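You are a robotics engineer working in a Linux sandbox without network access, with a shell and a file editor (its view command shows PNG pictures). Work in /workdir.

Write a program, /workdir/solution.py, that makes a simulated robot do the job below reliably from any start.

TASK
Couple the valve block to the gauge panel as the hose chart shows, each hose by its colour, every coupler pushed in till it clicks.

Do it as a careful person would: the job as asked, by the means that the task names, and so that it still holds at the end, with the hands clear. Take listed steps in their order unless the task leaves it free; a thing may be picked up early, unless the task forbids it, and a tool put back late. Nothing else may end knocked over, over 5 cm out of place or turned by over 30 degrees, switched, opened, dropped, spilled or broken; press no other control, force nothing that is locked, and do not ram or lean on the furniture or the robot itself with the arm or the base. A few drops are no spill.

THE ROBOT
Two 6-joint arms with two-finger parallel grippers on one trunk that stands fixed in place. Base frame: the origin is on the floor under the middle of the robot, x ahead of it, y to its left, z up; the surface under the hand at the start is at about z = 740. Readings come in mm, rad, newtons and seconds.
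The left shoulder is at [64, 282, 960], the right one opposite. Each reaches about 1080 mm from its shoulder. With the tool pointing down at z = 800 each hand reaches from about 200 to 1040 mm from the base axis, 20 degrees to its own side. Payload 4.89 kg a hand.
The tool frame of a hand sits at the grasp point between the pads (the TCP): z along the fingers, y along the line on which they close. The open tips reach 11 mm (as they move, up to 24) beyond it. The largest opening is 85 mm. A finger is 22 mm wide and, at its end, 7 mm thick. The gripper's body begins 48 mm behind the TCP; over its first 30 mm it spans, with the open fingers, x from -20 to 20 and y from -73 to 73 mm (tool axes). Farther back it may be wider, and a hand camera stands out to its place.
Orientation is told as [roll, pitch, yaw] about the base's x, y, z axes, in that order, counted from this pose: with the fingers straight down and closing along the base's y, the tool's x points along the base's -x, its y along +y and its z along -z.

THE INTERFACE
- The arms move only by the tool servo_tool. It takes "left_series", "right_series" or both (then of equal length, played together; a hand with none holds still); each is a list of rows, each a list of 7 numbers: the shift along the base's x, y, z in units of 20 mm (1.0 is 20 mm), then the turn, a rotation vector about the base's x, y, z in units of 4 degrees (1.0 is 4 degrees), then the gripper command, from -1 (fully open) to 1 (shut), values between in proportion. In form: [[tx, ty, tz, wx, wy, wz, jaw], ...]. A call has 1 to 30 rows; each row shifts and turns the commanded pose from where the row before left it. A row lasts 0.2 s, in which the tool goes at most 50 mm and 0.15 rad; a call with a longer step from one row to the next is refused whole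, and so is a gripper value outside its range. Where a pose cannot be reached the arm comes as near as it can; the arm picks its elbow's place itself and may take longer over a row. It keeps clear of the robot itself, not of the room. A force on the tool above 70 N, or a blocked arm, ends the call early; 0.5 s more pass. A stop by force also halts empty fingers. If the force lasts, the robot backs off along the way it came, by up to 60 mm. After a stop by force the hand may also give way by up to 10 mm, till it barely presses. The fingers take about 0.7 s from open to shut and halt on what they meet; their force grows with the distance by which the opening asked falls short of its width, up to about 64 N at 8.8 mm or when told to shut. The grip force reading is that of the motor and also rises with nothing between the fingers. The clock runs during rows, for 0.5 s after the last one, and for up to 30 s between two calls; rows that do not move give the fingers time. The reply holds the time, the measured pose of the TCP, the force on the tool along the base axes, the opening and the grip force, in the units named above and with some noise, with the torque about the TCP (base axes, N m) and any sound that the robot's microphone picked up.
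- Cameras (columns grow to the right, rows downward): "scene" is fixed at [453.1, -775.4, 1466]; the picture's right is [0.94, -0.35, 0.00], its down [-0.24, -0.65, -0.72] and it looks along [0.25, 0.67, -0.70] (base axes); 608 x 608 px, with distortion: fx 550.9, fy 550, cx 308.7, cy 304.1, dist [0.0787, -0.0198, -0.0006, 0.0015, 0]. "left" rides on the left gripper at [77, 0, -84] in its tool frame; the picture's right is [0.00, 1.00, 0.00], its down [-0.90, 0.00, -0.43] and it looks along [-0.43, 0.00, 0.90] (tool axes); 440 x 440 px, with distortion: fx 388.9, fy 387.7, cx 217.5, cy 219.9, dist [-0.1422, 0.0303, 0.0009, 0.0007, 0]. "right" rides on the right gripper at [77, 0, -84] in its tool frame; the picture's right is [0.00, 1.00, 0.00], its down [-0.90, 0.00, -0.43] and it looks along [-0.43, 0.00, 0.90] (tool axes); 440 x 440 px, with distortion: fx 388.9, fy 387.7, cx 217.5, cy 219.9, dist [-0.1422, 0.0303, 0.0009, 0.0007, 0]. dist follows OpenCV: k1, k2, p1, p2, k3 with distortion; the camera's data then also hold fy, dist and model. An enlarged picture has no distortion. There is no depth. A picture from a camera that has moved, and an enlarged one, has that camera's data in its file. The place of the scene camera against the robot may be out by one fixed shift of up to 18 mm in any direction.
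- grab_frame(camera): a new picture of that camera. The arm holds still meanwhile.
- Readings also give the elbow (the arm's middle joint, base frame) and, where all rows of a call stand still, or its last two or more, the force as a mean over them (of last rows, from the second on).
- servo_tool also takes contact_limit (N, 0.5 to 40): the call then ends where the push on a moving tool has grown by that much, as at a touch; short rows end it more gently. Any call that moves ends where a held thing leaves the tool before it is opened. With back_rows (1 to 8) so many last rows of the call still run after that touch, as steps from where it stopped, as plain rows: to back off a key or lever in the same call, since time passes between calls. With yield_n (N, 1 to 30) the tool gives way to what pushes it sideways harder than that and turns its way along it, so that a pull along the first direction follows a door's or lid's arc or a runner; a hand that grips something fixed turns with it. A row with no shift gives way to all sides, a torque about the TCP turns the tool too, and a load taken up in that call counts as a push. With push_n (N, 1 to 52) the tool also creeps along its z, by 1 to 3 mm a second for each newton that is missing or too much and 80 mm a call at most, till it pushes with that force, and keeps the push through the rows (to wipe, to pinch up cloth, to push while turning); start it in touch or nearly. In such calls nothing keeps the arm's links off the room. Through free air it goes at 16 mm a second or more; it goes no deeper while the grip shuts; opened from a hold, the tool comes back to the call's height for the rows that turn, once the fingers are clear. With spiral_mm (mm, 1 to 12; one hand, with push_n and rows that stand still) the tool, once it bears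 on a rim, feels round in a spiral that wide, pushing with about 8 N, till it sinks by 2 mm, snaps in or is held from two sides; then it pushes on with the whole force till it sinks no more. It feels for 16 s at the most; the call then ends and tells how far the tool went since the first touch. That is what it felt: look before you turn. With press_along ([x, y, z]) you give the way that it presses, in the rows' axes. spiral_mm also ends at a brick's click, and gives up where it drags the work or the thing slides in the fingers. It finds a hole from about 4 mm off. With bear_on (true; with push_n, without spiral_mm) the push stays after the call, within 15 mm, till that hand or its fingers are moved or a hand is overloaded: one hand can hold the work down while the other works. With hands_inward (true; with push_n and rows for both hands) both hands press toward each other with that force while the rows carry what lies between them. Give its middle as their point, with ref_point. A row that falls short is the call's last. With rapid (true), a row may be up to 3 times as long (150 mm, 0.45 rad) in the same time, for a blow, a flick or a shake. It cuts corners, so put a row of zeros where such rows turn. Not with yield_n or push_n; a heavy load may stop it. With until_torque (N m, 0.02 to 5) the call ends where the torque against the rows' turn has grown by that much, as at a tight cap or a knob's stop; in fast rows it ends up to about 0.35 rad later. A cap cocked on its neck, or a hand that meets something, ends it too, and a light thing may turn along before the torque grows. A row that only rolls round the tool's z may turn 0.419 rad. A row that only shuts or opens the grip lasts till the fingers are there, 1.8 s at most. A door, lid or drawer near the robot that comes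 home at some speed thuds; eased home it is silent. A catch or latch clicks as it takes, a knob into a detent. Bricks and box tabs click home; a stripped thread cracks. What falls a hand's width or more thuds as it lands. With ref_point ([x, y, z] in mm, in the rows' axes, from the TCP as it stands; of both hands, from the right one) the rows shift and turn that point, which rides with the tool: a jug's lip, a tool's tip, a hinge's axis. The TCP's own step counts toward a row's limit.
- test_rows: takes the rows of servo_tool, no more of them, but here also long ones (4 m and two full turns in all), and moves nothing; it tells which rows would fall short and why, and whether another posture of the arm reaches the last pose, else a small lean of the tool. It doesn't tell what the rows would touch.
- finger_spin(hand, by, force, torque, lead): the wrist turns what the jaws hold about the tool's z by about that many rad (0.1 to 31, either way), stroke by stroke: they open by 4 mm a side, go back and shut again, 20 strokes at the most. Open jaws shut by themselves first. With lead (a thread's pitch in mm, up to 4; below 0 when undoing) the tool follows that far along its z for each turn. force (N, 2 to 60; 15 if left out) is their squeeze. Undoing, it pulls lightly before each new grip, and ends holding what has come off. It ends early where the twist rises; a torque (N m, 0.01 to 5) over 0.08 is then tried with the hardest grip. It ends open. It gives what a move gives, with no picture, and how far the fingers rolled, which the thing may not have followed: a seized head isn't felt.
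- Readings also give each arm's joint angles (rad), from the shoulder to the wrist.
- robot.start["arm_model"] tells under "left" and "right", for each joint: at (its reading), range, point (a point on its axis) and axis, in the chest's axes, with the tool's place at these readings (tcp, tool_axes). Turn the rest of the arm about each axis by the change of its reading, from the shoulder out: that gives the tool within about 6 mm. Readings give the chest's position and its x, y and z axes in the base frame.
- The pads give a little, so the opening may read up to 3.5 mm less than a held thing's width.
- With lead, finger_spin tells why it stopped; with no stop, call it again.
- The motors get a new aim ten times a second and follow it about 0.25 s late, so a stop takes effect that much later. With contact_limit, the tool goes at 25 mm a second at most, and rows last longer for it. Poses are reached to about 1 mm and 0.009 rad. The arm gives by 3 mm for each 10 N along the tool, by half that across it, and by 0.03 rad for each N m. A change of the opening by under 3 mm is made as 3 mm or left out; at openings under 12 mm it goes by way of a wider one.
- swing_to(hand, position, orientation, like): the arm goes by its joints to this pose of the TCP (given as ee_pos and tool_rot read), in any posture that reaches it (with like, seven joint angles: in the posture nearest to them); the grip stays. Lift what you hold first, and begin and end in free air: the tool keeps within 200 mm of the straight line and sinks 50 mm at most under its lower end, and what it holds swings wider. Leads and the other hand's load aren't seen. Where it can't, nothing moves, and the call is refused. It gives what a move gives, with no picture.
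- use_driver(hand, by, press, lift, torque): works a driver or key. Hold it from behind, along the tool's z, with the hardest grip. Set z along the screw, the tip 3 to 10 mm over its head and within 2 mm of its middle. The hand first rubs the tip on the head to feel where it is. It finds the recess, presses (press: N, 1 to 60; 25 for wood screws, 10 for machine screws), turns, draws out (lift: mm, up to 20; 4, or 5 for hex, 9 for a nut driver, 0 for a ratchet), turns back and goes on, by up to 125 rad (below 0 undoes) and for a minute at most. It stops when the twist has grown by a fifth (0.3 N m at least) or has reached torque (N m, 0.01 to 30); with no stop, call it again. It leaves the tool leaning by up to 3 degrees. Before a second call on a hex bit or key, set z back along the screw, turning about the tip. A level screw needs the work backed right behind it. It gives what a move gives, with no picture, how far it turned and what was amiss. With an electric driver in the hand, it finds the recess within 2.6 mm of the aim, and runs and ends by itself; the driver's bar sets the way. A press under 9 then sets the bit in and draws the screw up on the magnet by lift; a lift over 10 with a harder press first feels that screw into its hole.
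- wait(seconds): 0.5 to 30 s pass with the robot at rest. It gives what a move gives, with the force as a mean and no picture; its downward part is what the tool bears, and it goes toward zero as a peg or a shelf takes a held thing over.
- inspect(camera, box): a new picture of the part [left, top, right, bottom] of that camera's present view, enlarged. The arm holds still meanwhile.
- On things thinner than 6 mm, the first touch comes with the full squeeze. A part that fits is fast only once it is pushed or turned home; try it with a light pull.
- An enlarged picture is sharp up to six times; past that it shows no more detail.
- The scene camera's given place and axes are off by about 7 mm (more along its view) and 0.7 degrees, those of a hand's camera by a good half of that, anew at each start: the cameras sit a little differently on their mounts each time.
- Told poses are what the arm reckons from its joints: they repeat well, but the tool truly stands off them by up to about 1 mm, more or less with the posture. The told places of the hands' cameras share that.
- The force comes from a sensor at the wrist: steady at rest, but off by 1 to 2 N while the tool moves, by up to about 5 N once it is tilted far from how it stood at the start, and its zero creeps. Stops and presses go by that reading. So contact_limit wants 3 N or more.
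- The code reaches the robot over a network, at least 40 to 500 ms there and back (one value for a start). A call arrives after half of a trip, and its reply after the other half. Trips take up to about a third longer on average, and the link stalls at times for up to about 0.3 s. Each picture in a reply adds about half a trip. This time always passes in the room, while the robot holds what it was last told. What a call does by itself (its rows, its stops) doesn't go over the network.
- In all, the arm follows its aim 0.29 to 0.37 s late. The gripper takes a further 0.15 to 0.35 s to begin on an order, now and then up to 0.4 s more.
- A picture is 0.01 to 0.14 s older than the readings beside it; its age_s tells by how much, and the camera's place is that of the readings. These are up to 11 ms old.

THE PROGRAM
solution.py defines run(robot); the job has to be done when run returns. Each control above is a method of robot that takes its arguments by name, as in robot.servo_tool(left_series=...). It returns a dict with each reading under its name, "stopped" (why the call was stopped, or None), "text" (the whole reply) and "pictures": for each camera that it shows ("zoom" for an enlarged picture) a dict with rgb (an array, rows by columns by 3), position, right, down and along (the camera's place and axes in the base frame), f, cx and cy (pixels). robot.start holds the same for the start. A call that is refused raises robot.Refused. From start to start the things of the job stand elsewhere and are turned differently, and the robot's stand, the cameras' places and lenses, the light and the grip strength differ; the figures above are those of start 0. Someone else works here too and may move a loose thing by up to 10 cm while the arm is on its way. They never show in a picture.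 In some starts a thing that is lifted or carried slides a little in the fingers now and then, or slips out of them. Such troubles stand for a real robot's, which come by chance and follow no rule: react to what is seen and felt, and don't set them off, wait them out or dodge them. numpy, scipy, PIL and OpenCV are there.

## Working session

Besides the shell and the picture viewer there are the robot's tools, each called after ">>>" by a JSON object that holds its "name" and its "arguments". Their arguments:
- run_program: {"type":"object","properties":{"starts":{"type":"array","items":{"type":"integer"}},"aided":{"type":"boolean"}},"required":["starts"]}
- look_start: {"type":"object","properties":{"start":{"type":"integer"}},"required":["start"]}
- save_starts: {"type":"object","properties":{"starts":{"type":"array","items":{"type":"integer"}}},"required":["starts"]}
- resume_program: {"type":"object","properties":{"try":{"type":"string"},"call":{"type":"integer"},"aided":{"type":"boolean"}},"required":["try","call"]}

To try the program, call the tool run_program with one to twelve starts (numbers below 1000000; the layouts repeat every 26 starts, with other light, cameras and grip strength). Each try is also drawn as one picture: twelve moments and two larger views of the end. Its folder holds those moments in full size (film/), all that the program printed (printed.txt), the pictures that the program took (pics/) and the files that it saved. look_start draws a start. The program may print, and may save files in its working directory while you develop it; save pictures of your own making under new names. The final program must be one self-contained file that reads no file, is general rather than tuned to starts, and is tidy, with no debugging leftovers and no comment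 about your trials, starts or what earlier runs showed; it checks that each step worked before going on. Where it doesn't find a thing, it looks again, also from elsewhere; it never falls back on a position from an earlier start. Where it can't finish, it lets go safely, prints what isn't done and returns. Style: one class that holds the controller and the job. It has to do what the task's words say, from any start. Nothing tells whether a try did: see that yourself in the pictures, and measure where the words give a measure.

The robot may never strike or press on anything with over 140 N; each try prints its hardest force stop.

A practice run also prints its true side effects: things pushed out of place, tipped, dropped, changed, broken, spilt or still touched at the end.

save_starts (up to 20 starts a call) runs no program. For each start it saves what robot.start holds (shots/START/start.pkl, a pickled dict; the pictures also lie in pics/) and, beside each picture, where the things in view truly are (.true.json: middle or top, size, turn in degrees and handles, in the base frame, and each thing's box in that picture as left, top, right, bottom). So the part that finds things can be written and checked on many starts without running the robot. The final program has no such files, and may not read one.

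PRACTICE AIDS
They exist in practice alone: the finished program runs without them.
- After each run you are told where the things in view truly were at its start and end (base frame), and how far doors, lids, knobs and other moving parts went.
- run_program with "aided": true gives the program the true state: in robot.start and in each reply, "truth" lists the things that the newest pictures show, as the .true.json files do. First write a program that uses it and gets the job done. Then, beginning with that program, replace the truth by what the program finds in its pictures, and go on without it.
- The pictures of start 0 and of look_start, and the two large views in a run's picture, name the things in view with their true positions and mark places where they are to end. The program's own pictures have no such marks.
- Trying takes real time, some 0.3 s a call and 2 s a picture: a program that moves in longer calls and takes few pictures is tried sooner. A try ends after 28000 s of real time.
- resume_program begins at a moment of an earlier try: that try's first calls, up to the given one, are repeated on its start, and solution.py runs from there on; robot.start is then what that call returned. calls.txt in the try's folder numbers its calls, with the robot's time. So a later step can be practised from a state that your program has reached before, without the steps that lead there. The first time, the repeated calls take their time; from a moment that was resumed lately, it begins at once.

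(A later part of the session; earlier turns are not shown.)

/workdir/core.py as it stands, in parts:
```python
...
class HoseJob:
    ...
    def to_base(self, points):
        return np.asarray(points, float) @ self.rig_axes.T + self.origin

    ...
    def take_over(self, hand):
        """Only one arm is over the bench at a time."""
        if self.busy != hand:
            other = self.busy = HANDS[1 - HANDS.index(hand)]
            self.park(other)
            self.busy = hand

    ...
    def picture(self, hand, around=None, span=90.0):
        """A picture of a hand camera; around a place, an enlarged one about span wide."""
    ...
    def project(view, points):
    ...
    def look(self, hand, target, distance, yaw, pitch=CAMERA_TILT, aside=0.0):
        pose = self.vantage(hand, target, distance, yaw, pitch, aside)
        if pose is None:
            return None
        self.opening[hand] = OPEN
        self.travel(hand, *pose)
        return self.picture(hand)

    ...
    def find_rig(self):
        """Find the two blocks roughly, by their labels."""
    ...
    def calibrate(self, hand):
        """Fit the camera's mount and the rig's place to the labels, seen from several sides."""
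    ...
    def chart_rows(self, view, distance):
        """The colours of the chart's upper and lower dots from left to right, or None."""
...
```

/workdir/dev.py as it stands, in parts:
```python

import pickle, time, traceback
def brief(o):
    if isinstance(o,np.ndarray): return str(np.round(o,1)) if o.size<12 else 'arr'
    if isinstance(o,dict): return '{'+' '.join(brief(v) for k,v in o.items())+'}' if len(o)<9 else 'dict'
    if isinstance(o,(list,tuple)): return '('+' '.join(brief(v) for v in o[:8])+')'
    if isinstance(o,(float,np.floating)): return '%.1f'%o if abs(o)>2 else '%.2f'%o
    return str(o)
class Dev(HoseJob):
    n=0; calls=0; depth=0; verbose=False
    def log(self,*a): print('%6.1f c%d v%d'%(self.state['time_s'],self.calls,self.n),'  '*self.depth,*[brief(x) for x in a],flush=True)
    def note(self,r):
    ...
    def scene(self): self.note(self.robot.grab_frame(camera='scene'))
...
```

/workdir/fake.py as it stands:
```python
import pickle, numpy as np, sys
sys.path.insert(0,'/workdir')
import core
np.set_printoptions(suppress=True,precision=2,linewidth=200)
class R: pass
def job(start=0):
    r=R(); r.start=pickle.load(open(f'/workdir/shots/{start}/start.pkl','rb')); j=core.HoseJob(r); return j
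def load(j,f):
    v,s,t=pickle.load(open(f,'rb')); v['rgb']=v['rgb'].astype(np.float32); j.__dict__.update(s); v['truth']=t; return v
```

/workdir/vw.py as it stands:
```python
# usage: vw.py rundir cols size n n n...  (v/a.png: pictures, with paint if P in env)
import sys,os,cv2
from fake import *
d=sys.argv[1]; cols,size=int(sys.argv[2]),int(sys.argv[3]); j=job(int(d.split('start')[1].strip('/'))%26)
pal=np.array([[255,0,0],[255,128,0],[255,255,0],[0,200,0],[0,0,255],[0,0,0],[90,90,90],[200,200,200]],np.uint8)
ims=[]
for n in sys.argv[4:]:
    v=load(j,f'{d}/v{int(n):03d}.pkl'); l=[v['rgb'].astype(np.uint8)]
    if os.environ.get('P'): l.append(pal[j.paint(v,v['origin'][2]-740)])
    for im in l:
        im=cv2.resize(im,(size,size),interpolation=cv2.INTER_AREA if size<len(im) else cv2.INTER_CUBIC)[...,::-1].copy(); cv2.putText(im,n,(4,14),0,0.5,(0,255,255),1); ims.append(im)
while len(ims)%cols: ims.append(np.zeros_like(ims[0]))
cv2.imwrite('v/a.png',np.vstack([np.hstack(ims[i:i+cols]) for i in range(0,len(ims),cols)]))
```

View /workdir/v/a.png

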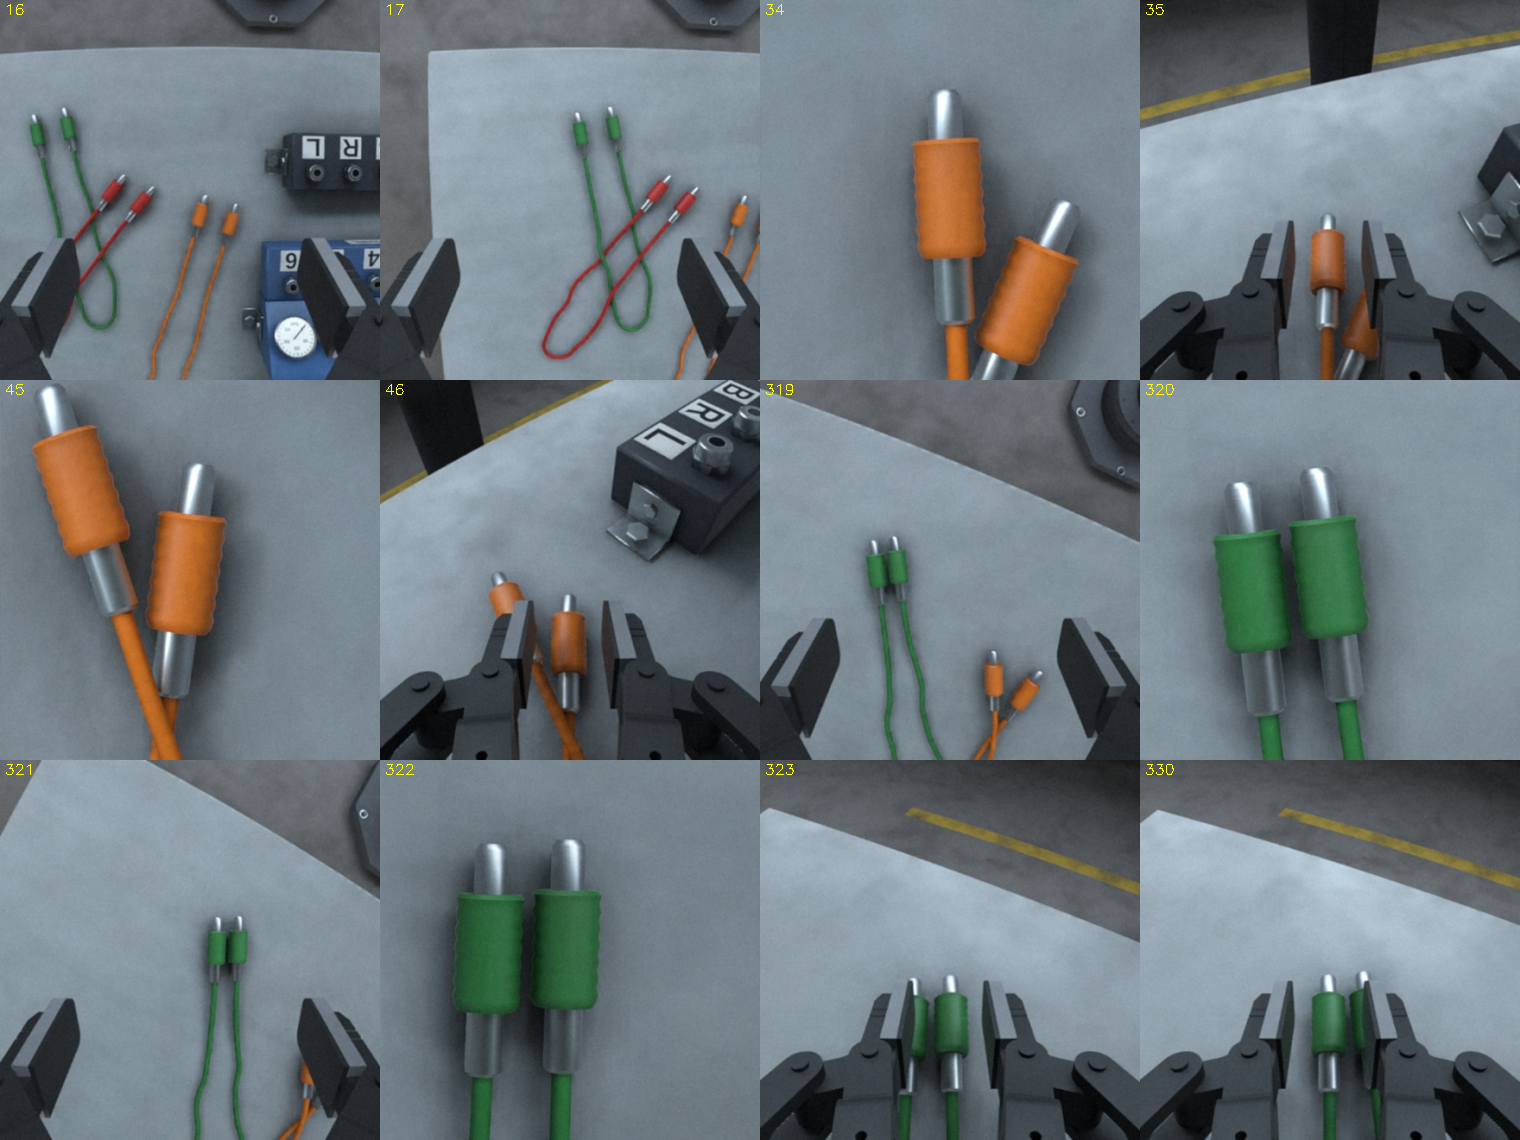

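```bash
cd /workdir && python - <<'E'
import glob,re
for d in ('runs/016_start12','runs/016_start9'):
    n=sorted(int(re.search(r'(\d+)_scene',f).group(1)) for f in glob.glob(d+'/pics/*scene.png')); print(n)
E
```

```text
[0, 81, 108, 147, 166, 204, 228, 273, 298, 338, 355, 390, 405, 438, 455, 488, 514, 555, 607, 657, 712, 763, 816, 870, 906, 940, 977, 1012, 1047, 1082, 1123, 1162, 1213, 1245, 1282, 1314, 1348, 1389, 1391, 1395, 1399, 1403, 1407, 1411, 1415, 1471, 1476]
[0, 80, 145, 219, 278, 336, 389, 445, 503, 554, 577, 602, 639, 671, 714, 736, 772, 807, 840, 863, 898, 933, 967, 990, 1012, 1034, 1056, 1078, 1096, 1120, 1160, 1199, 1246, 1277, 1319, 1359, 1394, 1431, 1444, 1467, 1481, 1510, 1512, 1516, 1520, 1524, 1537, 1550, 1574, 1597, 1619, 1641, 1664, 1687, 1710, 1733, 1758, 1792, 1804, 1817, 1830, 1853, 1866, 1915, 1949, 1985, 2010, 2033, 2056, 2079, 2101, 2123, 2146, 2168, 2213, 2252, 2256, 2260, 2264, 2268, 2272, 2276, 2301, 2324, 2347, 2369, 2392, 2414, 2437, 2459, 2467]
```

```bash
cd /workdir && python - <<'E'
import cv2,numpy as np
fs=['runs/016_start12/pics/%d_scene.png'%n for n in (1389,1391,1411)]+['runs/016_start9/pics/%d_scene.png'%n for n in (1510,1512,1524)]
ims=[cv2.resize(cv2.imread(f)[120:440,140:460],(520,520),interpolation=cv2.INTER_CUBIC) for f in fs]
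cv2.imwrite('v/a.png',np.vstack([np.hstack(ims[:3]),np.hstack(ims[3:])]))
E
```

```text
(no output)
```

View /workdir/v/a.png

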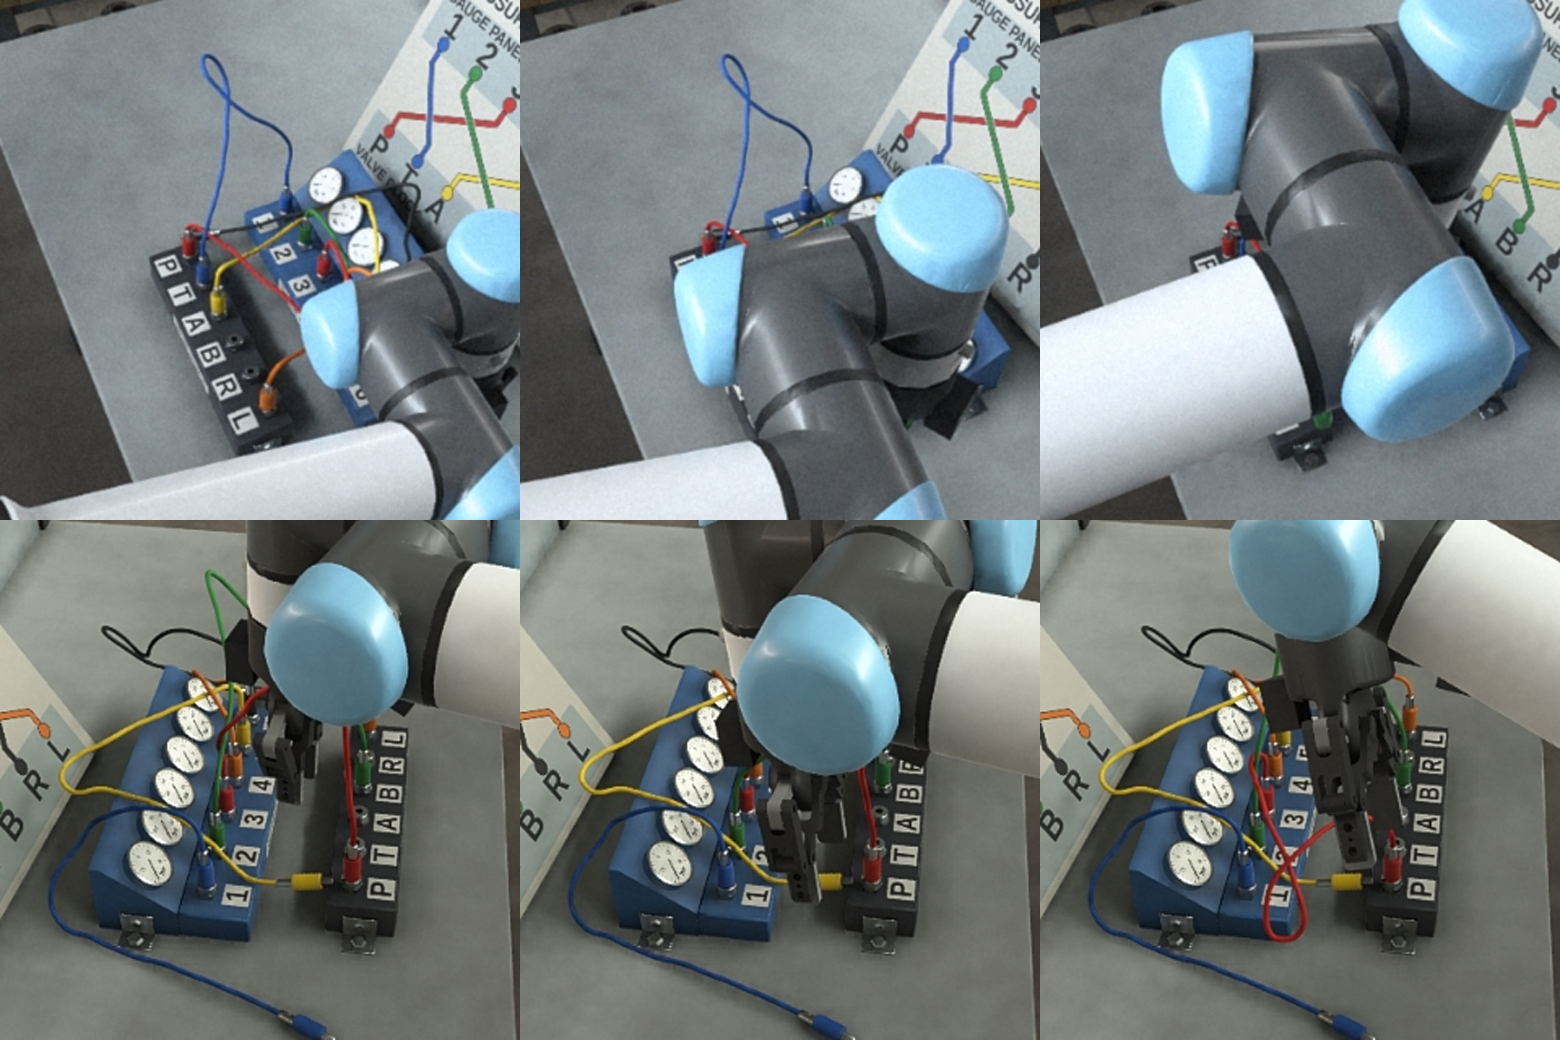

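```bash
cd /workdir
python - <<'E'
s=open('/workdir/dev.py').read()
s=s.replace("def log(self,*a): print('%6.1f c%d v%d'%(self.state['time_s'],self.calls,self.n),'  '*self.depth,*[brief(x) for x in a],flush=True)",
"def log(self,*a): print('%6.1f c%d v%d'%(self.state['time_s'],self.calls,self.n),'  '*self.depth,*[brief(x) for x in a])")
s=s.replace("import pickle, time, traceback\n","import pickle, time, traceback, builtins\nLOG=None\ndef print(*a):\n    global LOG\n    LOG=LOG or open('log.txt','w')\n    builtins.print(*a,file=LOG,flush=True)\n")
open('/workdir/dev.py','w').write(s)
E
cat > e_data.py <<'E'
def run(robot):
    np.set_printoptions(suppress=True,precision=2,linewidth=200)
    j=Dev(robot); T={tuple(x['centre']):x for x in robot.start['truth'] if 'black coupler' in x['name']}
    j.take_over('right'); j.find_rig(); j.calibrate('right'); j.calibrate('left')
    j.n=100
    for y, distance, pitch in ((0, 520, -25), (90, 560, -15), (0, 600, -5), (0, 460, -35)):
        v=j.look('left', j.to_base([400.0, y, 130.0]), distance, 0.0, pitch)
        if v: j.chart_rows(v,distance)
    j.n=200
    for y in (260,470): j.look('left', j.to_base([90.0, y, 0.0]), 440.0, 0.0, 20.0)
    j.n=300
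    for x in T.values():
        for aside in (45,-45):
            w=j.look('left',np.array(x['centre']),280.0,x['yaw']+90,20.0,aside); j.picture('left',(w,np.array(x['centre'])))
    j.n=202
    for y in (-260,-470): j.look('right', j.to_base([90.0, y, 0.0]), 440.0, 0.0, 20.0)
E
cat core.py dev.py e_data.py > solution.py
```

```text
(no output)
```

>>> {"name": "run_program", "arguments": {"starts": [0,1,2,3,4,5,6,7,8,9,10,11], "aided": true}}

```text
start 0: the program ran to its end; ended at 95 s after 57 calls; force stops 0; side effects: none; picture: runs/017_start0/film.png
truly, at the start (base frame, mm): red test hose middle [862.0, -336.0, 743.0]; red coupler middle [711.0, -310.0, 748.0], turned -92.0 degrees; red coupler middle [710.0, -350.0, 748.0], turned -92.0 degrees; blue test hose middle [831.0, 292.0, 745.0]; blue coupler middle [730.0, 408.0, 748.0], turned -126.0 degrees; blue coupler middle [705.0, 377.0, 748.0], turned -132.0 degrees; yellow test hose middle [770.0, 177.0, 743.0]; yellow coupler middle [619.0, 203.0, 748.0], turned -92.0 degrees; yellow coupler middle [616.0, 163.0, 748.0], turned -92.0 degrees; green test hose middle [743.0, -470.0, 743.0]; green coupler middle [590.0, -459.0, 748.0], turned -86.0 degrees; green coupler middle [592.0, -499.0, 748.0], turned -86.0 degrees; black test hose middle [861.0, 318.0, 745.0]; black coupler middle [708.0, 322.0, 748.0], turned -86.0 degrees; black coupler middle [714.0, 284.0, 748.0], turned -90.0 degrees; orange test hose middle [740.0, -259.0, 743.0]
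truly, at the end (base frame, mm): red test hose middle [862.0, -336.0, 743.0]; red coupler middle [711.0, -310.0, 748.0], turned -92.0 degrees; red coupler middle [710.0, -350.0, 748.0], turned -92.0 degrees; blue test hose middle [831.0, 292.0, 745.0]; blue coupler middle [730.0, 408.0, 748.0], turned -126.0 degrees; blue coupler middle [705.0, 377.0, 748.0], turned -132.0 degrees; yellow test hose middle [770.0, 177.0, 743.0]; yellow coupler middle [619.0, 203.0, 748.0], turned -92.0 degrees; yellow coupler middle [616.0, 163.0, 748.0], turned -92.0 degrees; green test hose middle [743.0, -470.0, 743.0]; green coupler middle [590.0, -459.0, 748.0], turned -86.0 degrees; green coupler middle [592.0, -499.0, 748.0], turned -86.0 degrees; black test hose middle [861.0, 318.0, 745.0]; black coupler middle [708.0, 322.0, 748.0], turned -86.0 degrees; black coupler middle [714.0, 284.0, 748.0], turned -90.0 degrees; orange test hose middle [740.0, -259.0, 743.0]

start 1: the program ran to its end; ended at 77 s after 57 calls; force stops 0; side effects: none; picture: runs/017_start1/film.png
truly, at the start (base frame, mm): red test hose middle [874.0, -362.0, 745.0]; red coupler middle [714.0, -378.0, 748.0], turned -76.0 degrees; red coupler middle [740.0, -409.0, 748.0], turned -86.0 degrees; blue test hose middle [829.0, 371.0, 743.0]; blue coupler middle [676.0, 360.0, 748.0], turned -78.0 degrees; blue coupler middle [685.0, 321.0, 748.0], turned -78.0 degrees; yellow test hose middle [928.0, 140.0, 743.0]; yellow coupler middle [784.0, 186.0, 748.0], turned -106.0 degrees; yellow coupler middle [773.0, 147.0, 748.0], turned -106.0 degrees; green test hose middle [816.0, -441.0, 744.0]; green coupler middle [678.0, -478.0, 748.0], turned -60.0 degrees; green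 coupler middle [675.0, -522.0, 748.0], turned -64.0 degrees; black test hose middle [839.0, 226.0, 743.0]; black coupler middle [687.0, 246.0, 748.0], turned -90.0 degrees; black coupler middle [687.0, 206.0, 748.0], turned -90.0 degrees; orange test hose middle [760.0, -157.0, 771.0]
truly, at the end (base frame, mm): red test hose middle [874.0, -362.0, 745.0]; red coupler middle [714.0, -378.0, 748.0], turned -76.0 degrees; red coupler middle [740.0, -409.0, 748.0], turned -86.0 degrees; blue test hose middle [829.0, 371.0, 743.0]; blue coupler middle [676.0, 360.0, 748.0], turned -78.0 degrees; blue coupler middle [685.0, 321.0, 748.0], turned -78.0 degrees; yellow test hose middle [928.0, 140.0, 743.0]; yellow coupler middle [784.0, 186.0, 748.0], turned -106.0 degrees; yellow coupler middle [773.0, 147.0, 748.0], turned -106.0 degrees; green test hose middle [816.0, -441.0, 744.0]; green coupler middle [678.0, -478.0, 748.0], turned -60.0 degrees; green coupler middle [675.0, -522.0, 748.0], turned -64.0 degrees; black test hose middle [839.0, 226.0, 743.0]; black coupler middle [687.0, 246.0, 748.0], turned -90.0 degrees; black coupler middle [687.0, 206.0, 748.0], turned -90.0 degrees; orange test hose middle [760.0, -157.0, 771.0]

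start 2: the program ran to its end; ended at 102 s after 57 calls; force stops 0; side effects: none; picture: runs/017_start2/film.png
truly, at the start (base frame, mm): red test hose middle [802.0, -351.0, 743.0]; red coupler middle [652.0, -320.0, 748.0], turned -94.0 degrees; red coupler middle [649.0, -360.0, 748.0], turned -94.0 degrees; blue test hose middle [947.0, 301.0, 743.0]; blue coupler middle [796.0, 329.0, 748.0], turned -93.0 degrees; blue coupler middle [794.0, 289.0, 748.0], turned -93.0 degrees; yellow test hose middle [796.0, 146.0, 744.0]; yellow coupler middle [664.0, 147.0, 748.0], turned -113.0 degrees; yellow coupler middle [648.0, 110.0, 748.0], turned -113.0 degrees; green test hose middle [937.0, -402.0, 743.0]; green coupler middle [791.0, -453.0, 748.0], turned -59.0 degrees; green coupler middle [811.0, -488.0, 748.0], turned -59.0 degrees; black test hose middle [805.0, 313.0, 745.0]; black coupler middle [656.0, 342.0, 748.0], turned -91.0 degrees; black coupler middle [655.0, 302.0, 748.0], turned -91.0 degrees; orange test hose middle [794.0, -261.0, 743.0]
truly, at the end (base frame, mm): red test hose middle [802.0, -351.0, 743.0]; red coupler middle [652.0, -320.0, 748.0], turned -94.0 degrees; red coupler middle [649.0, -360.0, 748.0], turned -94.0 degrees; blue test hose middle [947.0, 301.0, 743.0]; blue coupler middle [796.0, 329.0, 748.0], turned -93.0 degrees; blue coupler middle [794.0, 289.0, 748.0], turned -93.0 degrees; yellow test hose middle [796.0, 146.0, 744.0]; yellow coupler middle [664.0, 147.0, 748.0], turned -113.0 degrees; yellow coupler middle [648.0, 110.0, 748.0], turned -113.0 degrees; green test hose middle [937.0, -402.0, 743.0]; green coupler middle [791.0, -453.0, 748.0], turned -59.0 degrees; green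 coupler middle [811.0, -488.0, 748.0], turned -59.0 degrees; black test hose middle [805.0, 313.0, 745.0]; black coupler middle [656.0, 342.0, 748.0], turned -91.0 degrees; black coupler middle [655.0, 302.0, 748.0], turned -91.0 degrees; orange test hose middle [794.0, -261.0, 743.0]

start 3: the program ran to its end; ended at 79 s after 57 calls; force stops 0; side effects: none; picture: runs/017_start3/film.png
truly, at the start (base frame, mm): red test hose middle [855.0, -369.0, 743.0]; red coupler middle [722.0, -294.0, 748.0], turned -112.0 degrees; red coupler middle [707.0, -331.0, 748.0], turned -112.0 degrees; blue test hose middle [849.0, 541.0, 743.0]; blue coupler middle [712.0, 474.0, 748.0], turned -56.0 degrees; blue coupler middle [734.0, 441.0, 748.0], turned -56.0 degrees; yellow test hose middle [790.0, 298.0, 743.0]; yellow coupler middle [648.0, 240.0, 748.0], turned -60.0 degrees; yellow coupler middle [668.0, 205.0, 748.0], turned -60.0 degrees; green test hose middle [793.0, -472.0, 743.0]; green coupler middle [654.0, -406.0, 748.0], turned -108.0 degrees; green coupler middle [642.0, -445.0, 748.0], turned -108.0 degrees; black test hose middle [750.0, 403.0, 743.0]; black coupler middle [597.0, 392.0, 748.0], turned -79.0 degrees; black coupler middle [605.0, 353.0, 748.0], turned -79.0 degrees; orange test hose middle [805.0, -221.0, 743.0]
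truly, at the end (base frame, mm): red test hose middle [855.0, -369.0, 743.0]; red coupler middle [722.0, -294.0, 748.0], turned -112.0 degrees; red coupler middle [707.0, -331.0, 748.0], turned -112.0 degrees; blue test hose middle [849.0, 541.0, 743.0]; blue coupler middle [712.0, 474.0, 748.0], turned -56.0 degrees; blue coupler middle [734.0, 441.0, 748.0], turned -56.0 degrees; yellow test hose middle [790.0, 298.0, 743.0]; yellow coupler middle [648.0, 240.0, 748.0], turned -60.0 degrees; yellow coupler middle [668.0, 205.0, 748.0], turned -60.0 degrees; green test hose middle [793.0, -472.0, 743.0]; green coupler middle [654.0, -406.0, 748.0], turned -108.0 degrees; green coupler middle [642.0, -445.0, 748.0], turned -108.0 degrees; black test hose middle [750.0, 403.0, 743.0]; black coupler middle [597.0, 392.0, 748.0], turned -79.0 degrees; black coupler middle [605.0, 353.0, 748.0], turned -79.0 degrees; orange test hose middle [805.0, -221.0, 743.0]

start 4: the program ran to its end; ended at 84 s after 57 calls; force stops 0; side effects: none; picture: runs/017_start4/film.png
truly, at the start (base frame, mm): red test hose middle [900.0, -294.0, 743.0]; red coupler middle [747.0, -296.0, 748.0], turned -82.0 degrees; red coupler middle [752.0, -336.0, 748.0], turned -82.0 degrees; blue test hose middle [871.0, 513.0, 743.0]; blue coupler middle [724.0, 474.0, 748.0], turned -68.0 degrees; blue coupler middle [739.0, 437.0, 748.0], turned -68.0 degrees; yellow test hose middle [795.0, 204.0, 755.0]; yellow coupler middle [648.0, 231.0, 748.0], turned -99.0 degrees; yellow coupler middle [642.0, 191.0, 748.0], turned -99.0 degrees; green test hose middle [834.0, -467.0, 743.0]; green coupler middle [692.0, -410.0, 748.0], turned -104.0 degrees; green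 coupler middle [682.0, -449.0, 748.0], turned -104.0 degrees; black test hose middle [907.0, 305.0, 743.0]; black coupler middle [761.0, 351.0, 748.0], turned -100.0 degrees; black coupler middle [754.0, 311.0, 748.0], turned -100.0 degrees; orange test hose middle [905.0, -183.0, 743.0]
truly, at the end (base frame, mm): red test hose middle [900.0, -294.0, 743.0]; red coupler middle [747.0, -296.0, 748.0], turned -82.0 degrees; red coupler middle [752.0, -336.0, 748.0], turned -82.0 degrees; blue test hose middle [871.0, 513.0, 743.0]; blue coupler middle [724.0, 474.0, 748.0], turned -68.0 degrees; blue coupler middle [739.0, 437.0, 748.0], turned -68.0 degrees; yellow test hose middle [795.0, 204.0, 755.0]; yellow coupler middle [648.0, 231.0, 748.0], turned -99.0 degrees; yellow coupler middle [642.0, 191.0, 748.0], turned -99.0 degrees; green test hose middle [834.0, -467.0, 743.0]; green coupler middle [692.0, -410.0, 748.0], turned -104.0 degrees; green coupler middle [682.0, -449.0, 748.0], turned -104.0 degrees; black test hose middle [907.0, 305.0, 743.0]; black coupler middle [761.0, 351.0, 748.0], turned -100.0 degrees; black coupler middle [754.0, 311.0, 748.0], turned -100.0 degrees; orange test hose middle [905.0, -183.0, 743.0]

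start 5: the program ran to its end; ended at 90 s after 57 calls; force stops 0; side effects: none; picture: runs/017_start5/film.png
truly, at the start (base frame, mm): red test hose middle [854.0, -459.0, 745.0]; red coupler middle [740.0, -351.0, 748.0], turned -129.0 degrees; red coupler middle [725.0, -388.0, 748.0], turned -129.0 degrees; blue test hose middle [852.0, 302.0, 747.0]; blue coupler middle [746.0, 412.0, 748.0], turned -133.0 degrees; blue coupler middle [722.0, 380.0, 748.0], turned -129.0 degrees; yellow test hose middle [796.0, 256.0, 746.0]; yellow coupler middle [652.0, 207.0, 748.0], turned -64.0 degrees; yellow coupler middle [669.0, 171.0, 748.0], turned -64.0 degrees; green test hose middle [797.0, -431.0, 744.0]; green coupler middle [645.0, -442.0, 748.0], turned -78.0 degrees; green coupler middle [652.0, -483.0, 748.0], turned -80.0 degrees; black test hose middle [812.0, 357.0, 743.0]; black coupler middle [661.0, 326.0, 748.0], turned -72.0 degrees; black coupler middle [675.0, 289.0, 748.0], turned -72.0 degrees; orange test hose middle [907.0, -298.0, 743.0]
truly, at the end (base frame, mm): red test hose middle [854.0, -459.0, 745.0]; red coupler middle [740.0, -351.0, 748.0], turned -129.0 degrees; red coupler middle [725.0, -388.0, 748.0], turned -129.0 degrees; blue test hose middle [852.0, 302.0, 747.0]; blue coupler middle [746.0, 412.0, 748.0], turned -133.0 degrees; blue coupler middle [722.0, 380.0, 748.0], turned -129.0 degrees; yellow test hose middle [796.0, 256.0, 746.0]; yellow coupler middle [652.0, 207.0, 748.0], turned -64.0 degrees; yellow coupler middle [669.0, 171.0, 748.0], turned -64.0 degrees; green test hose middle [797.0, -431.0, 744.0]; green coupler middle [645.0, -442.0, 748.0], turned -78.0 degrees; green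 coupler middle [652.0, -483.0, 748.0], turned -80.0 degrees; black test hose middle [812.0, 357.0, 743.0]; black coupler middle [661.0, 326.0, 748.0], turned -72.0 degrees; black coupler middle [675.0, 289.0, 748.0], turned -72.0 degrees; orange test hose middle [907.0, -298.0, 743.0]

start 6: the program ran to its end; ended at 92 s after 57 calls; force stops 0; side effects: none; picture: runs/017_start6/film.png
truly, at the start (base frame, mm): red test hose middle [758.0, -296.0, 743.0]; red coupler middle [605.0, -291.0, 748.0], turned -84.0 degrees; red coupler middle [609.0, -330.0, 748.0], turned -84.0 degrees; blue test hose middle [882.0, 407.0, 744.0]; blue coupler middle [734.0, 436.0, 748.0], turned -87.0 degrees; blue coupler middle [729.0, 406.0, 748.0], turned -100.0 degrees; yellow test hose middle [813.0, 269.0, 743.0]; yellow coupler middle [661.0, 287.0, 748.0], turned -90.0 degrees; yellow coupler middle [661.0, 247.0, 748.0], turned -90.0 degrees; green test hose middle [856.0, -427.0, 743.0]; green coupler middle [706.0, -395.0, 748.0], turned -95.0 degrees; green coupler middle [703.0, -434.0, 748.0], turned -95.0 degrees; black test hose middle [747.0, 410.0, 744.0]; black coupler middle [599.0, 402.0, 748.0], turned -83.0 degrees; black coupler middle [598.0, 364.0, 748.0], turned -79.0 degrees; orange test hose middle [754.0, -185.0, 743.0]
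truly, at the end (base frame, mm): red test hose middle [758.0, -296.0, 743.0]; red coupler middle [605.0, -291.0, 748.0], turned -84.0 degrees; red coupler middle [609.0, -330.0, 748.0], turned -84.0 degrees; blue test hose middle [882.0, 407.0, 744.0]; blue coupler middle [734.0, 436.0, 748.0], turned -87.0 degrees; blue coupler middle [729.0, 406.0, 748.0], turned -100.0 degrees; yellow test hose middle [813.0, 269.0, 743.0]; yellow coupler middle [661.0, 287.0, 748.0], turned -90.0 degrees; yellow coupler middle [661.0, 247.0, 748.0], turned -90.0 degrees; green test hose middle [856.0, -427.0, 743.0]; green coupler middle [706.0, -395.0, 748.0], turned -95.0 degrees; green coupler middle [703.0, -434.0, 748.0], turned -95.0 degrees; black test hose middle [747.0, 410.0, 744.0]; black coupler middle [599.0, 402.0, 748.0], turned -83.0 degrees; black coupler middle [598.0, 364.0, 748.0], turned -79.0 degrees; orange test hose middle [754.0, -185.0, 743.0]

start 7: the program ran to its end; ended at 72 s after 57 calls; force stops 0; side effects: none; picture: runs/017_start7/film.png
truly, at the start (base frame, mm): red test hose middle [883.0, -258.0, 743.0]; red coupler middle [734.0, -223.0, 748.0], turned -96.0 degrees; red coupler middle [730.0, -263.0, 748.0], turned -96.0 degrees; blue test hose middle [955.0, 461.0, 745.0]; blue coupler middle [793.0, 484.0, 748.0], turned -93.0 degrees; blue coupler middle [817.0, 446.0, 748.0], turned -101.0 degrees; yellow test hose middle [808.0, 276.0, 743.0]; yellow coupler middle [666.0, 328.0, 748.0], turned -109.0 degrees; yellow coupler middle [654.0, 291.0, 748.0], turned -109.0 degrees; green test hose middle [800.0, -296.0, 743.0]; green coupler middle [647.0, -284.0, 748.0], turned -58.0 degrees; green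 coupler middle [669.0, -318.0, 748.0], turned -58.0 degrees; black test hose middle [834.0, 407.0, 743.0]; black coupler middle [687.0, 428.0, 748.0], turned -89.0 degrees; black coupler middle [677.0, 388.0, 748.0], turned -89.0 degrees; orange test hose middle [833.0, -137.0, 743.0]
truly, at the end (base frame, mm): red test hose middle [883.0, -258.0, 743.0]; red coupler middle [734.0, -223.0, 748.0], turned -96.0 degrees; red coupler middle [730.0, -263.0, 748.0], turned -96.0 degrees; blue test hose middle [955.0, 461.0, 745.0]; blue coupler middle [793.0, 484.0, 748.0], turned -93.0 degrees; blue coupler middle [817.0, 446.0, 748.0], turned -101.0 degrees; yellow test hose middle [808.0, 276.0, 743.0]; yellow coupler middle [666.0, 328.0, 748.0], turned -109.0 degrees; yellow coupler middle [654.0, 291.0, 748.0], turned -109.0 degrees; green test hose middle [800.0, -296.0, 743.0]; green coupler middle [647.0, -284.0, 748.0], turned -58.0 degrees; green coupler middle [669.0, -318.0, 748.0], turned -58.0 degrees; black test hose middle [834.0, 407.0, 743.0]; black coupler middle [687.0, 428.0, 748.0], turned -89.0 degrees; black coupler middle [677.0, 388.0, 748.0], turned -89.0 degrees; orange test hose middle [833.0, -137.0, 743.0]

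start 8: the program ran to its end; ended at 88 s after 57 calls; force stops 0; side effects: none; picture: runs/017_start8/film.png
truly, at the start (base frame, mm): red test hose middle [747.0, -324.0, 743.0]; red coupler middle [594.0, -324.0, 748.0], turned -82.0 degrees; red coupler middle [599.0, -363.0, 748.0], turned -82.0 degrees; blue test hose middle [837.0, 495.0, 743.0]; blue coupler middle [692.0, 447.0, 748.0], turned -64.0 degrees; blue coupler middle [710.0, 411.0, 748.0], turned -64.0 degrees; yellow test hose middle [758.0, 145.0, 744.0]; yellow coupler middle [627.0, 163.0, 748.0], turned -123.0 degrees; yellow coupler middle [605.0, 129.0, 748.0], turned -122.0 degrees; green test hose middle [765.0, -454.0, 743.0]; green coupler middle [617.0, -414.0, 748.0], turned -97.0 degrees; green coupler middle [612.0, -454.0, 748.0], turned -97.0 degrees; black test hose middle [817.0, 229.0, 743.0]; black coupler middle [695.0, 317.0, 748.0], turned -124.0 degrees; black coupler middle [673.0, 284.0, 748.0], turned -124.0 degrees; orange test hose middle [842.0, -263.0, 743.0]
truly, at the end (base frame, mm): red test hose middle [747.0, -324.0, 743.0]; red coupler middle [594.0, -324.0, 748.0], turned -82.0 degrees; red coupler middle [599.0, -363.0, 748.0], turned -82.0 degrees; blue test hose middle [837.0, 495.0, 743.0]; blue coupler middle [692.0, 447.0, 748.0], turned -64.0 degrees; blue coupler middle [710.0, 411.0, 748.0], turned -64.0 degrees; yellow test hose middle [758.0, 145.0, 744.0]; yellow coupler middle [627.0, 163.0, 748.0], turned -123.0 degrees; yellow coupler middle [605.0, 129.0, 748.0], turned -122.0 degrees; green test hose middle [765.0, -454.0, 743.0]; green coupler middle [617.0, -414.0, 748.0], turned -97.0 degrees; green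 coupler middle [612.0, -454.0, 748.0], turned -97.0 degrees; black test hose middle [817.0, 229.0, 743.0]; black coupler middle [695.0, 317.0, 748.0], turned -124.0 degrees; black coupler middle [673.0, 284.0, 748.0], turned -124.0 degrees; orange test hose middle [842.0, -263.0, 743.0]

start 9: the program ran to its end; ended at 85 s after 57 calls; force stops 0; side effects: none; picture: runs/017_start9/film.png
truly, at the start (base frame, mm): red test hose middle [918.0, -488.0, 743.0]; red coupler middle [776.0, -430.0, 748.0], turned -105.0 degrees; red coupler middle [766.0, -468.0, 748.0], turned -105.0 degrees; blue test hose middle [948.0, 293.0, 743.0]; blue coupler middle [795.0, 297.0, 748.0], turned -84.0 degrees; blue coupler middle [799.0, 258.0, 748.0], turned -84.0 degrees; yellow test hose middle [892.0, 78.0, 743.0]; yellow coupler middle [747.0, 103.0, 748.0], turned -104.0 degrees; yellow coupler middle [737.0, 64.0, 748.0], turned -104.0 degrees; green test hose middle [806.0, -597.0, 743.0]; green coupler middle [659.0, -555.0, 748.0], turned -98.0 degrees; green coupler middle [653.0, -595.0, 748.0], turned -98.0 degrees; black test hose middle [903.0, 184.0, 743.0]; black coupler middle [750.0, 184.0, 748.0], turned -82.0 degrees; black coupler middle [755.0, 144.0, 748.0], turned -82.0 degrees; orange test hose middle [847.0, -369.0, 743.0]
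truly, at the end (base frame, mm): red test hose middle [918.0, -488.0, 743.0]; red coupler middle [776.0, -430.0, 748.0], turned -105.0 degrees; red coupler middle [766.0, -468.0, 748.0], turned -105.0 degrees; blue test hose middle [948.0, 293.0, 743.0]; blue coupler middle [795.0, 297.0, 748.0], turned -84.0 degrees; blue coupler middle [799.0, 258.0, 748.0], turned -84.0 degrees; yellow test hose middle [892.0, 78.0, 743.0]; yellow coupler middle [747.0, 103.0, 748.0], turned -104.0 degrees; yellow coupler middle [737.0, 64.0, 748.0], turned -104.0 degrees; green test hose middle [806.0, -597.0, 743.0]; green coupler middle [659.0, -555.0, 748.0], turned -98.0 degrees; green coupler middle [653.0, -595.0, 748.0], turned -98.0 degrees; black test hose middle [903.0, 184.0, 743.0]; black coupler middle [750.0, 184.0, 748.0], turned -82.0 degrees; black coupler middle [755.0, 144.0, 748.0], turned -82.0 degrees; orange test hose middle [847.0, -369.0, 743.0]

start 10: the program ran to its end; ended at 82 s after 57 calls; force stops 0; side effects: none; picture: runs/017_start10/film.png
truly, at the start (base frame, mm): red test hose middle [838.0, -338.0, 743.0]; red coupler middle [688.0, -365.0, 748.0], turned -76.0 degrees; red coupler middle [696.0, -391.0, 748.0], turned -71.0 degrees; blue test hose middle [707.0, 426.0, 743.0]; blue coupler middle [555.0, 415.0, 748.0], turned -78.0 degrees; blue coupler middle [563.0, 376.0, 748.0], turned -78.0 degrees; yellow test hose middle [824.0, 196.0, 755.0]; yellow coupler middle [675.0, 196.0, 748.0], turned -64.0 degrees; yellow coupler middle [692.0, 160.0, 748.0], turned -64.0 degrees; green test hose middle [711.0, -443.0, 743.0]; green coupler middle [559.0, -422.0, 748.0], turned -90.0 degrees; green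 coupler middle [559.0, -462.0, 748.0], turned -90.0 degrees; black test hose middle [755.0, 235.0, 743.0]; black coupler middle [622.0, 312.0, 748.0], turned -112.0 degrees; black coupler middle [607.0, 275.0, 748.0], turned -112.0 degrees; orange test hose middle [711.0, -263.0, 743.0]
truly, at the end (base frame, mm): red test hose middle [838.0, -338.0, 743.0]; red coupler middle [688.0, -365.0, 748.0], turned -76.0 degrees; red coupler middle [696.0, -391.0, 748.0], turned -71.0 degrees; blue test hose middle [707.0, 426.0, 743.0]; blue coupler middle [555.0, 415.0, 748.0], turned -78.0 degrees; blue coupler middle [563.0, 376.0, 748.0], turned -78.0 degrees; yellow test hose middle [824.0, 196.0, 755.0]; yellow coupler middle [675.0, 196.0, 748.0], turned -64.0 degrees; yellow coupler middle [692.0, 160.0, 748.0], turned -64.0 degrees; green test hose middle [711.0, -443.0, 743.0]; green coupler middle [559.0, -422.0, 748.0], turned -90.0 degrees; green coupler middle [559.0, -462.0, 748.0], turned -90.0 degrees; black test hose middle [755.0, 235.0, 743.0]; black coupler middle [622.0, 312.0, 748.0], turned -112.0 degrees; black coupler middle [607.0, 275.0, 748.0], turned -112.0 degrees; orange test hose middle [711.0, -263.0, 743.0]

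start 11: the program ran to its end; ended at 78 s after 57 calls; force stops 0; side effects: none; picture: runs/017_start11/film.png
truly, at the start (base frame, mm): red test hose middle [820.0, -481.0, 743.0]; red coupler middle [674.0, -440.0, 748.0], turned -101.0 degrees; red coupler middle [665.0, -479.0, 748.0], turned -94.0 degrees; blue test hose middle [853.0, 378.0, 743.0]; blue coupler middle [715.0, 310.0, 748.0], turned -56.0 degrees; blue coupler middle [738.0, 277.0, 748.0], turned -56.0 degrees; yellow test hose middle [838.0, 79.0, 743.0]; yellow coupler middle [708.0, 128.0, 748.0], turned -126.0 degrees; yellow coupler middle [685.0, 95.0, 748.0], turned -126.0 degrees; green test hose middle [887.0, -601.0, 743.0]; green coupler middle [746.0, -540.0, 748.0], turned -106.0 degrees; green coupler middle [735.0, -579.0, 748.0], turned -106.0 degrees; black test hose middle [790.0, 246.0, 743.0]; black coupler middle [638.0, 234.0, 748.0], turned -78.0 degrees; black coupler middle [646.0, 194.0, 748.0], turned -78.0 degrees; orange test hose middle [741.0, -384.0, 743.0]
truly, at the end (base frame, mm): red test hose middle [820.0, -481.0, 743.0]; red coupler middle [674.0, -440.0, 748.0], turned -101.0 degrees; red coupler middle [665.0, -479.0, 748.0], turned -94.0 degrees; blue test hose middle [853.0, 378.0, 743.0]; blue coupler middle [738.0, 277.0, 748.0], turned -56.0 degrees; yellow test hose middle [838.0, 79.0, 743.0]; yellow coupler middle [708.0, 128.0, 748.0], turned -126.0 degrees; yellow coupler middle [685.0, 95.0, 748.0], turned -126.0 degrees; green test hose middle [887.0, -601.0, 743.0]; green coupler middle [746.0, -540.0, 748.0], turned -106.0 degrees; green coupler middle [735.0, -579.0, 748.0], turned -106.0 degrees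; black test hose middle [790.0, 246.0, 743.0]; black coupler middle [638.0, 234.0, 748.0], turned -78.0 degrees; black coupler middle [646.0, 194.0, 748.0], turned -78.0 degrees; orange test hose middle [741.0, -384.0, 743.0]; orange coupler middle [600.0, -316.0, 748.0], turned -110.0 degrees
```

```bash
cd /workdir; grep -h chart_rows runs/017_start*/log.txt | awk '{print ($6=="None")?"-":"ok"}' | tr '\n' ' '; cat > t4.py <<'E'
from fake import *
import cv2
rows=[]
for s in range(12):
    j=job(s); out=np.zeros((420,1240,3),np.uint8)
    x,y=np.mgrid[-150:270,-620:620]
    for n,(a,b) in zip((200,201,202,203),((0,370),(370,620),(-370,0),(-620,-370))):
        v=load(j,f'runs/017_start{s}/v{n}.pkl')
        uv=j.project(v,j.to_base(np.dstack([x,y,np.full(x.shape,4)]))).astype(np.float32).reshape(*x.shape,2)
        im=cv2.remap(v['rgb'],uv[...,0],uv[...,1],cv2.INTER_LINEAR); m=(y>=a)&(y<b); out[m]=im[m]
    out=cv2.resize(out[::-1,::-1,::-1],None,fx=.62,fy=.62,interpolation=cv2.INTER_AREA); cv2.putText(out,str(s),(380,20),0,0.7,(0,255,255),2); rows.append(out)
cv2.imwrite('v/a.png',np.vstack([np.hstack(rows[i:i+2]) for i in range(0,12,2)]))
E
python t4.py
```

```text
ok ok ok ok ok - ok ok - - - - - - ok ok - - - - ok ok ok ok ok ok ok ok ok ok ok ok ok - ok - ok ok ok ok ok ok ok ok ok ok ok ok 
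```

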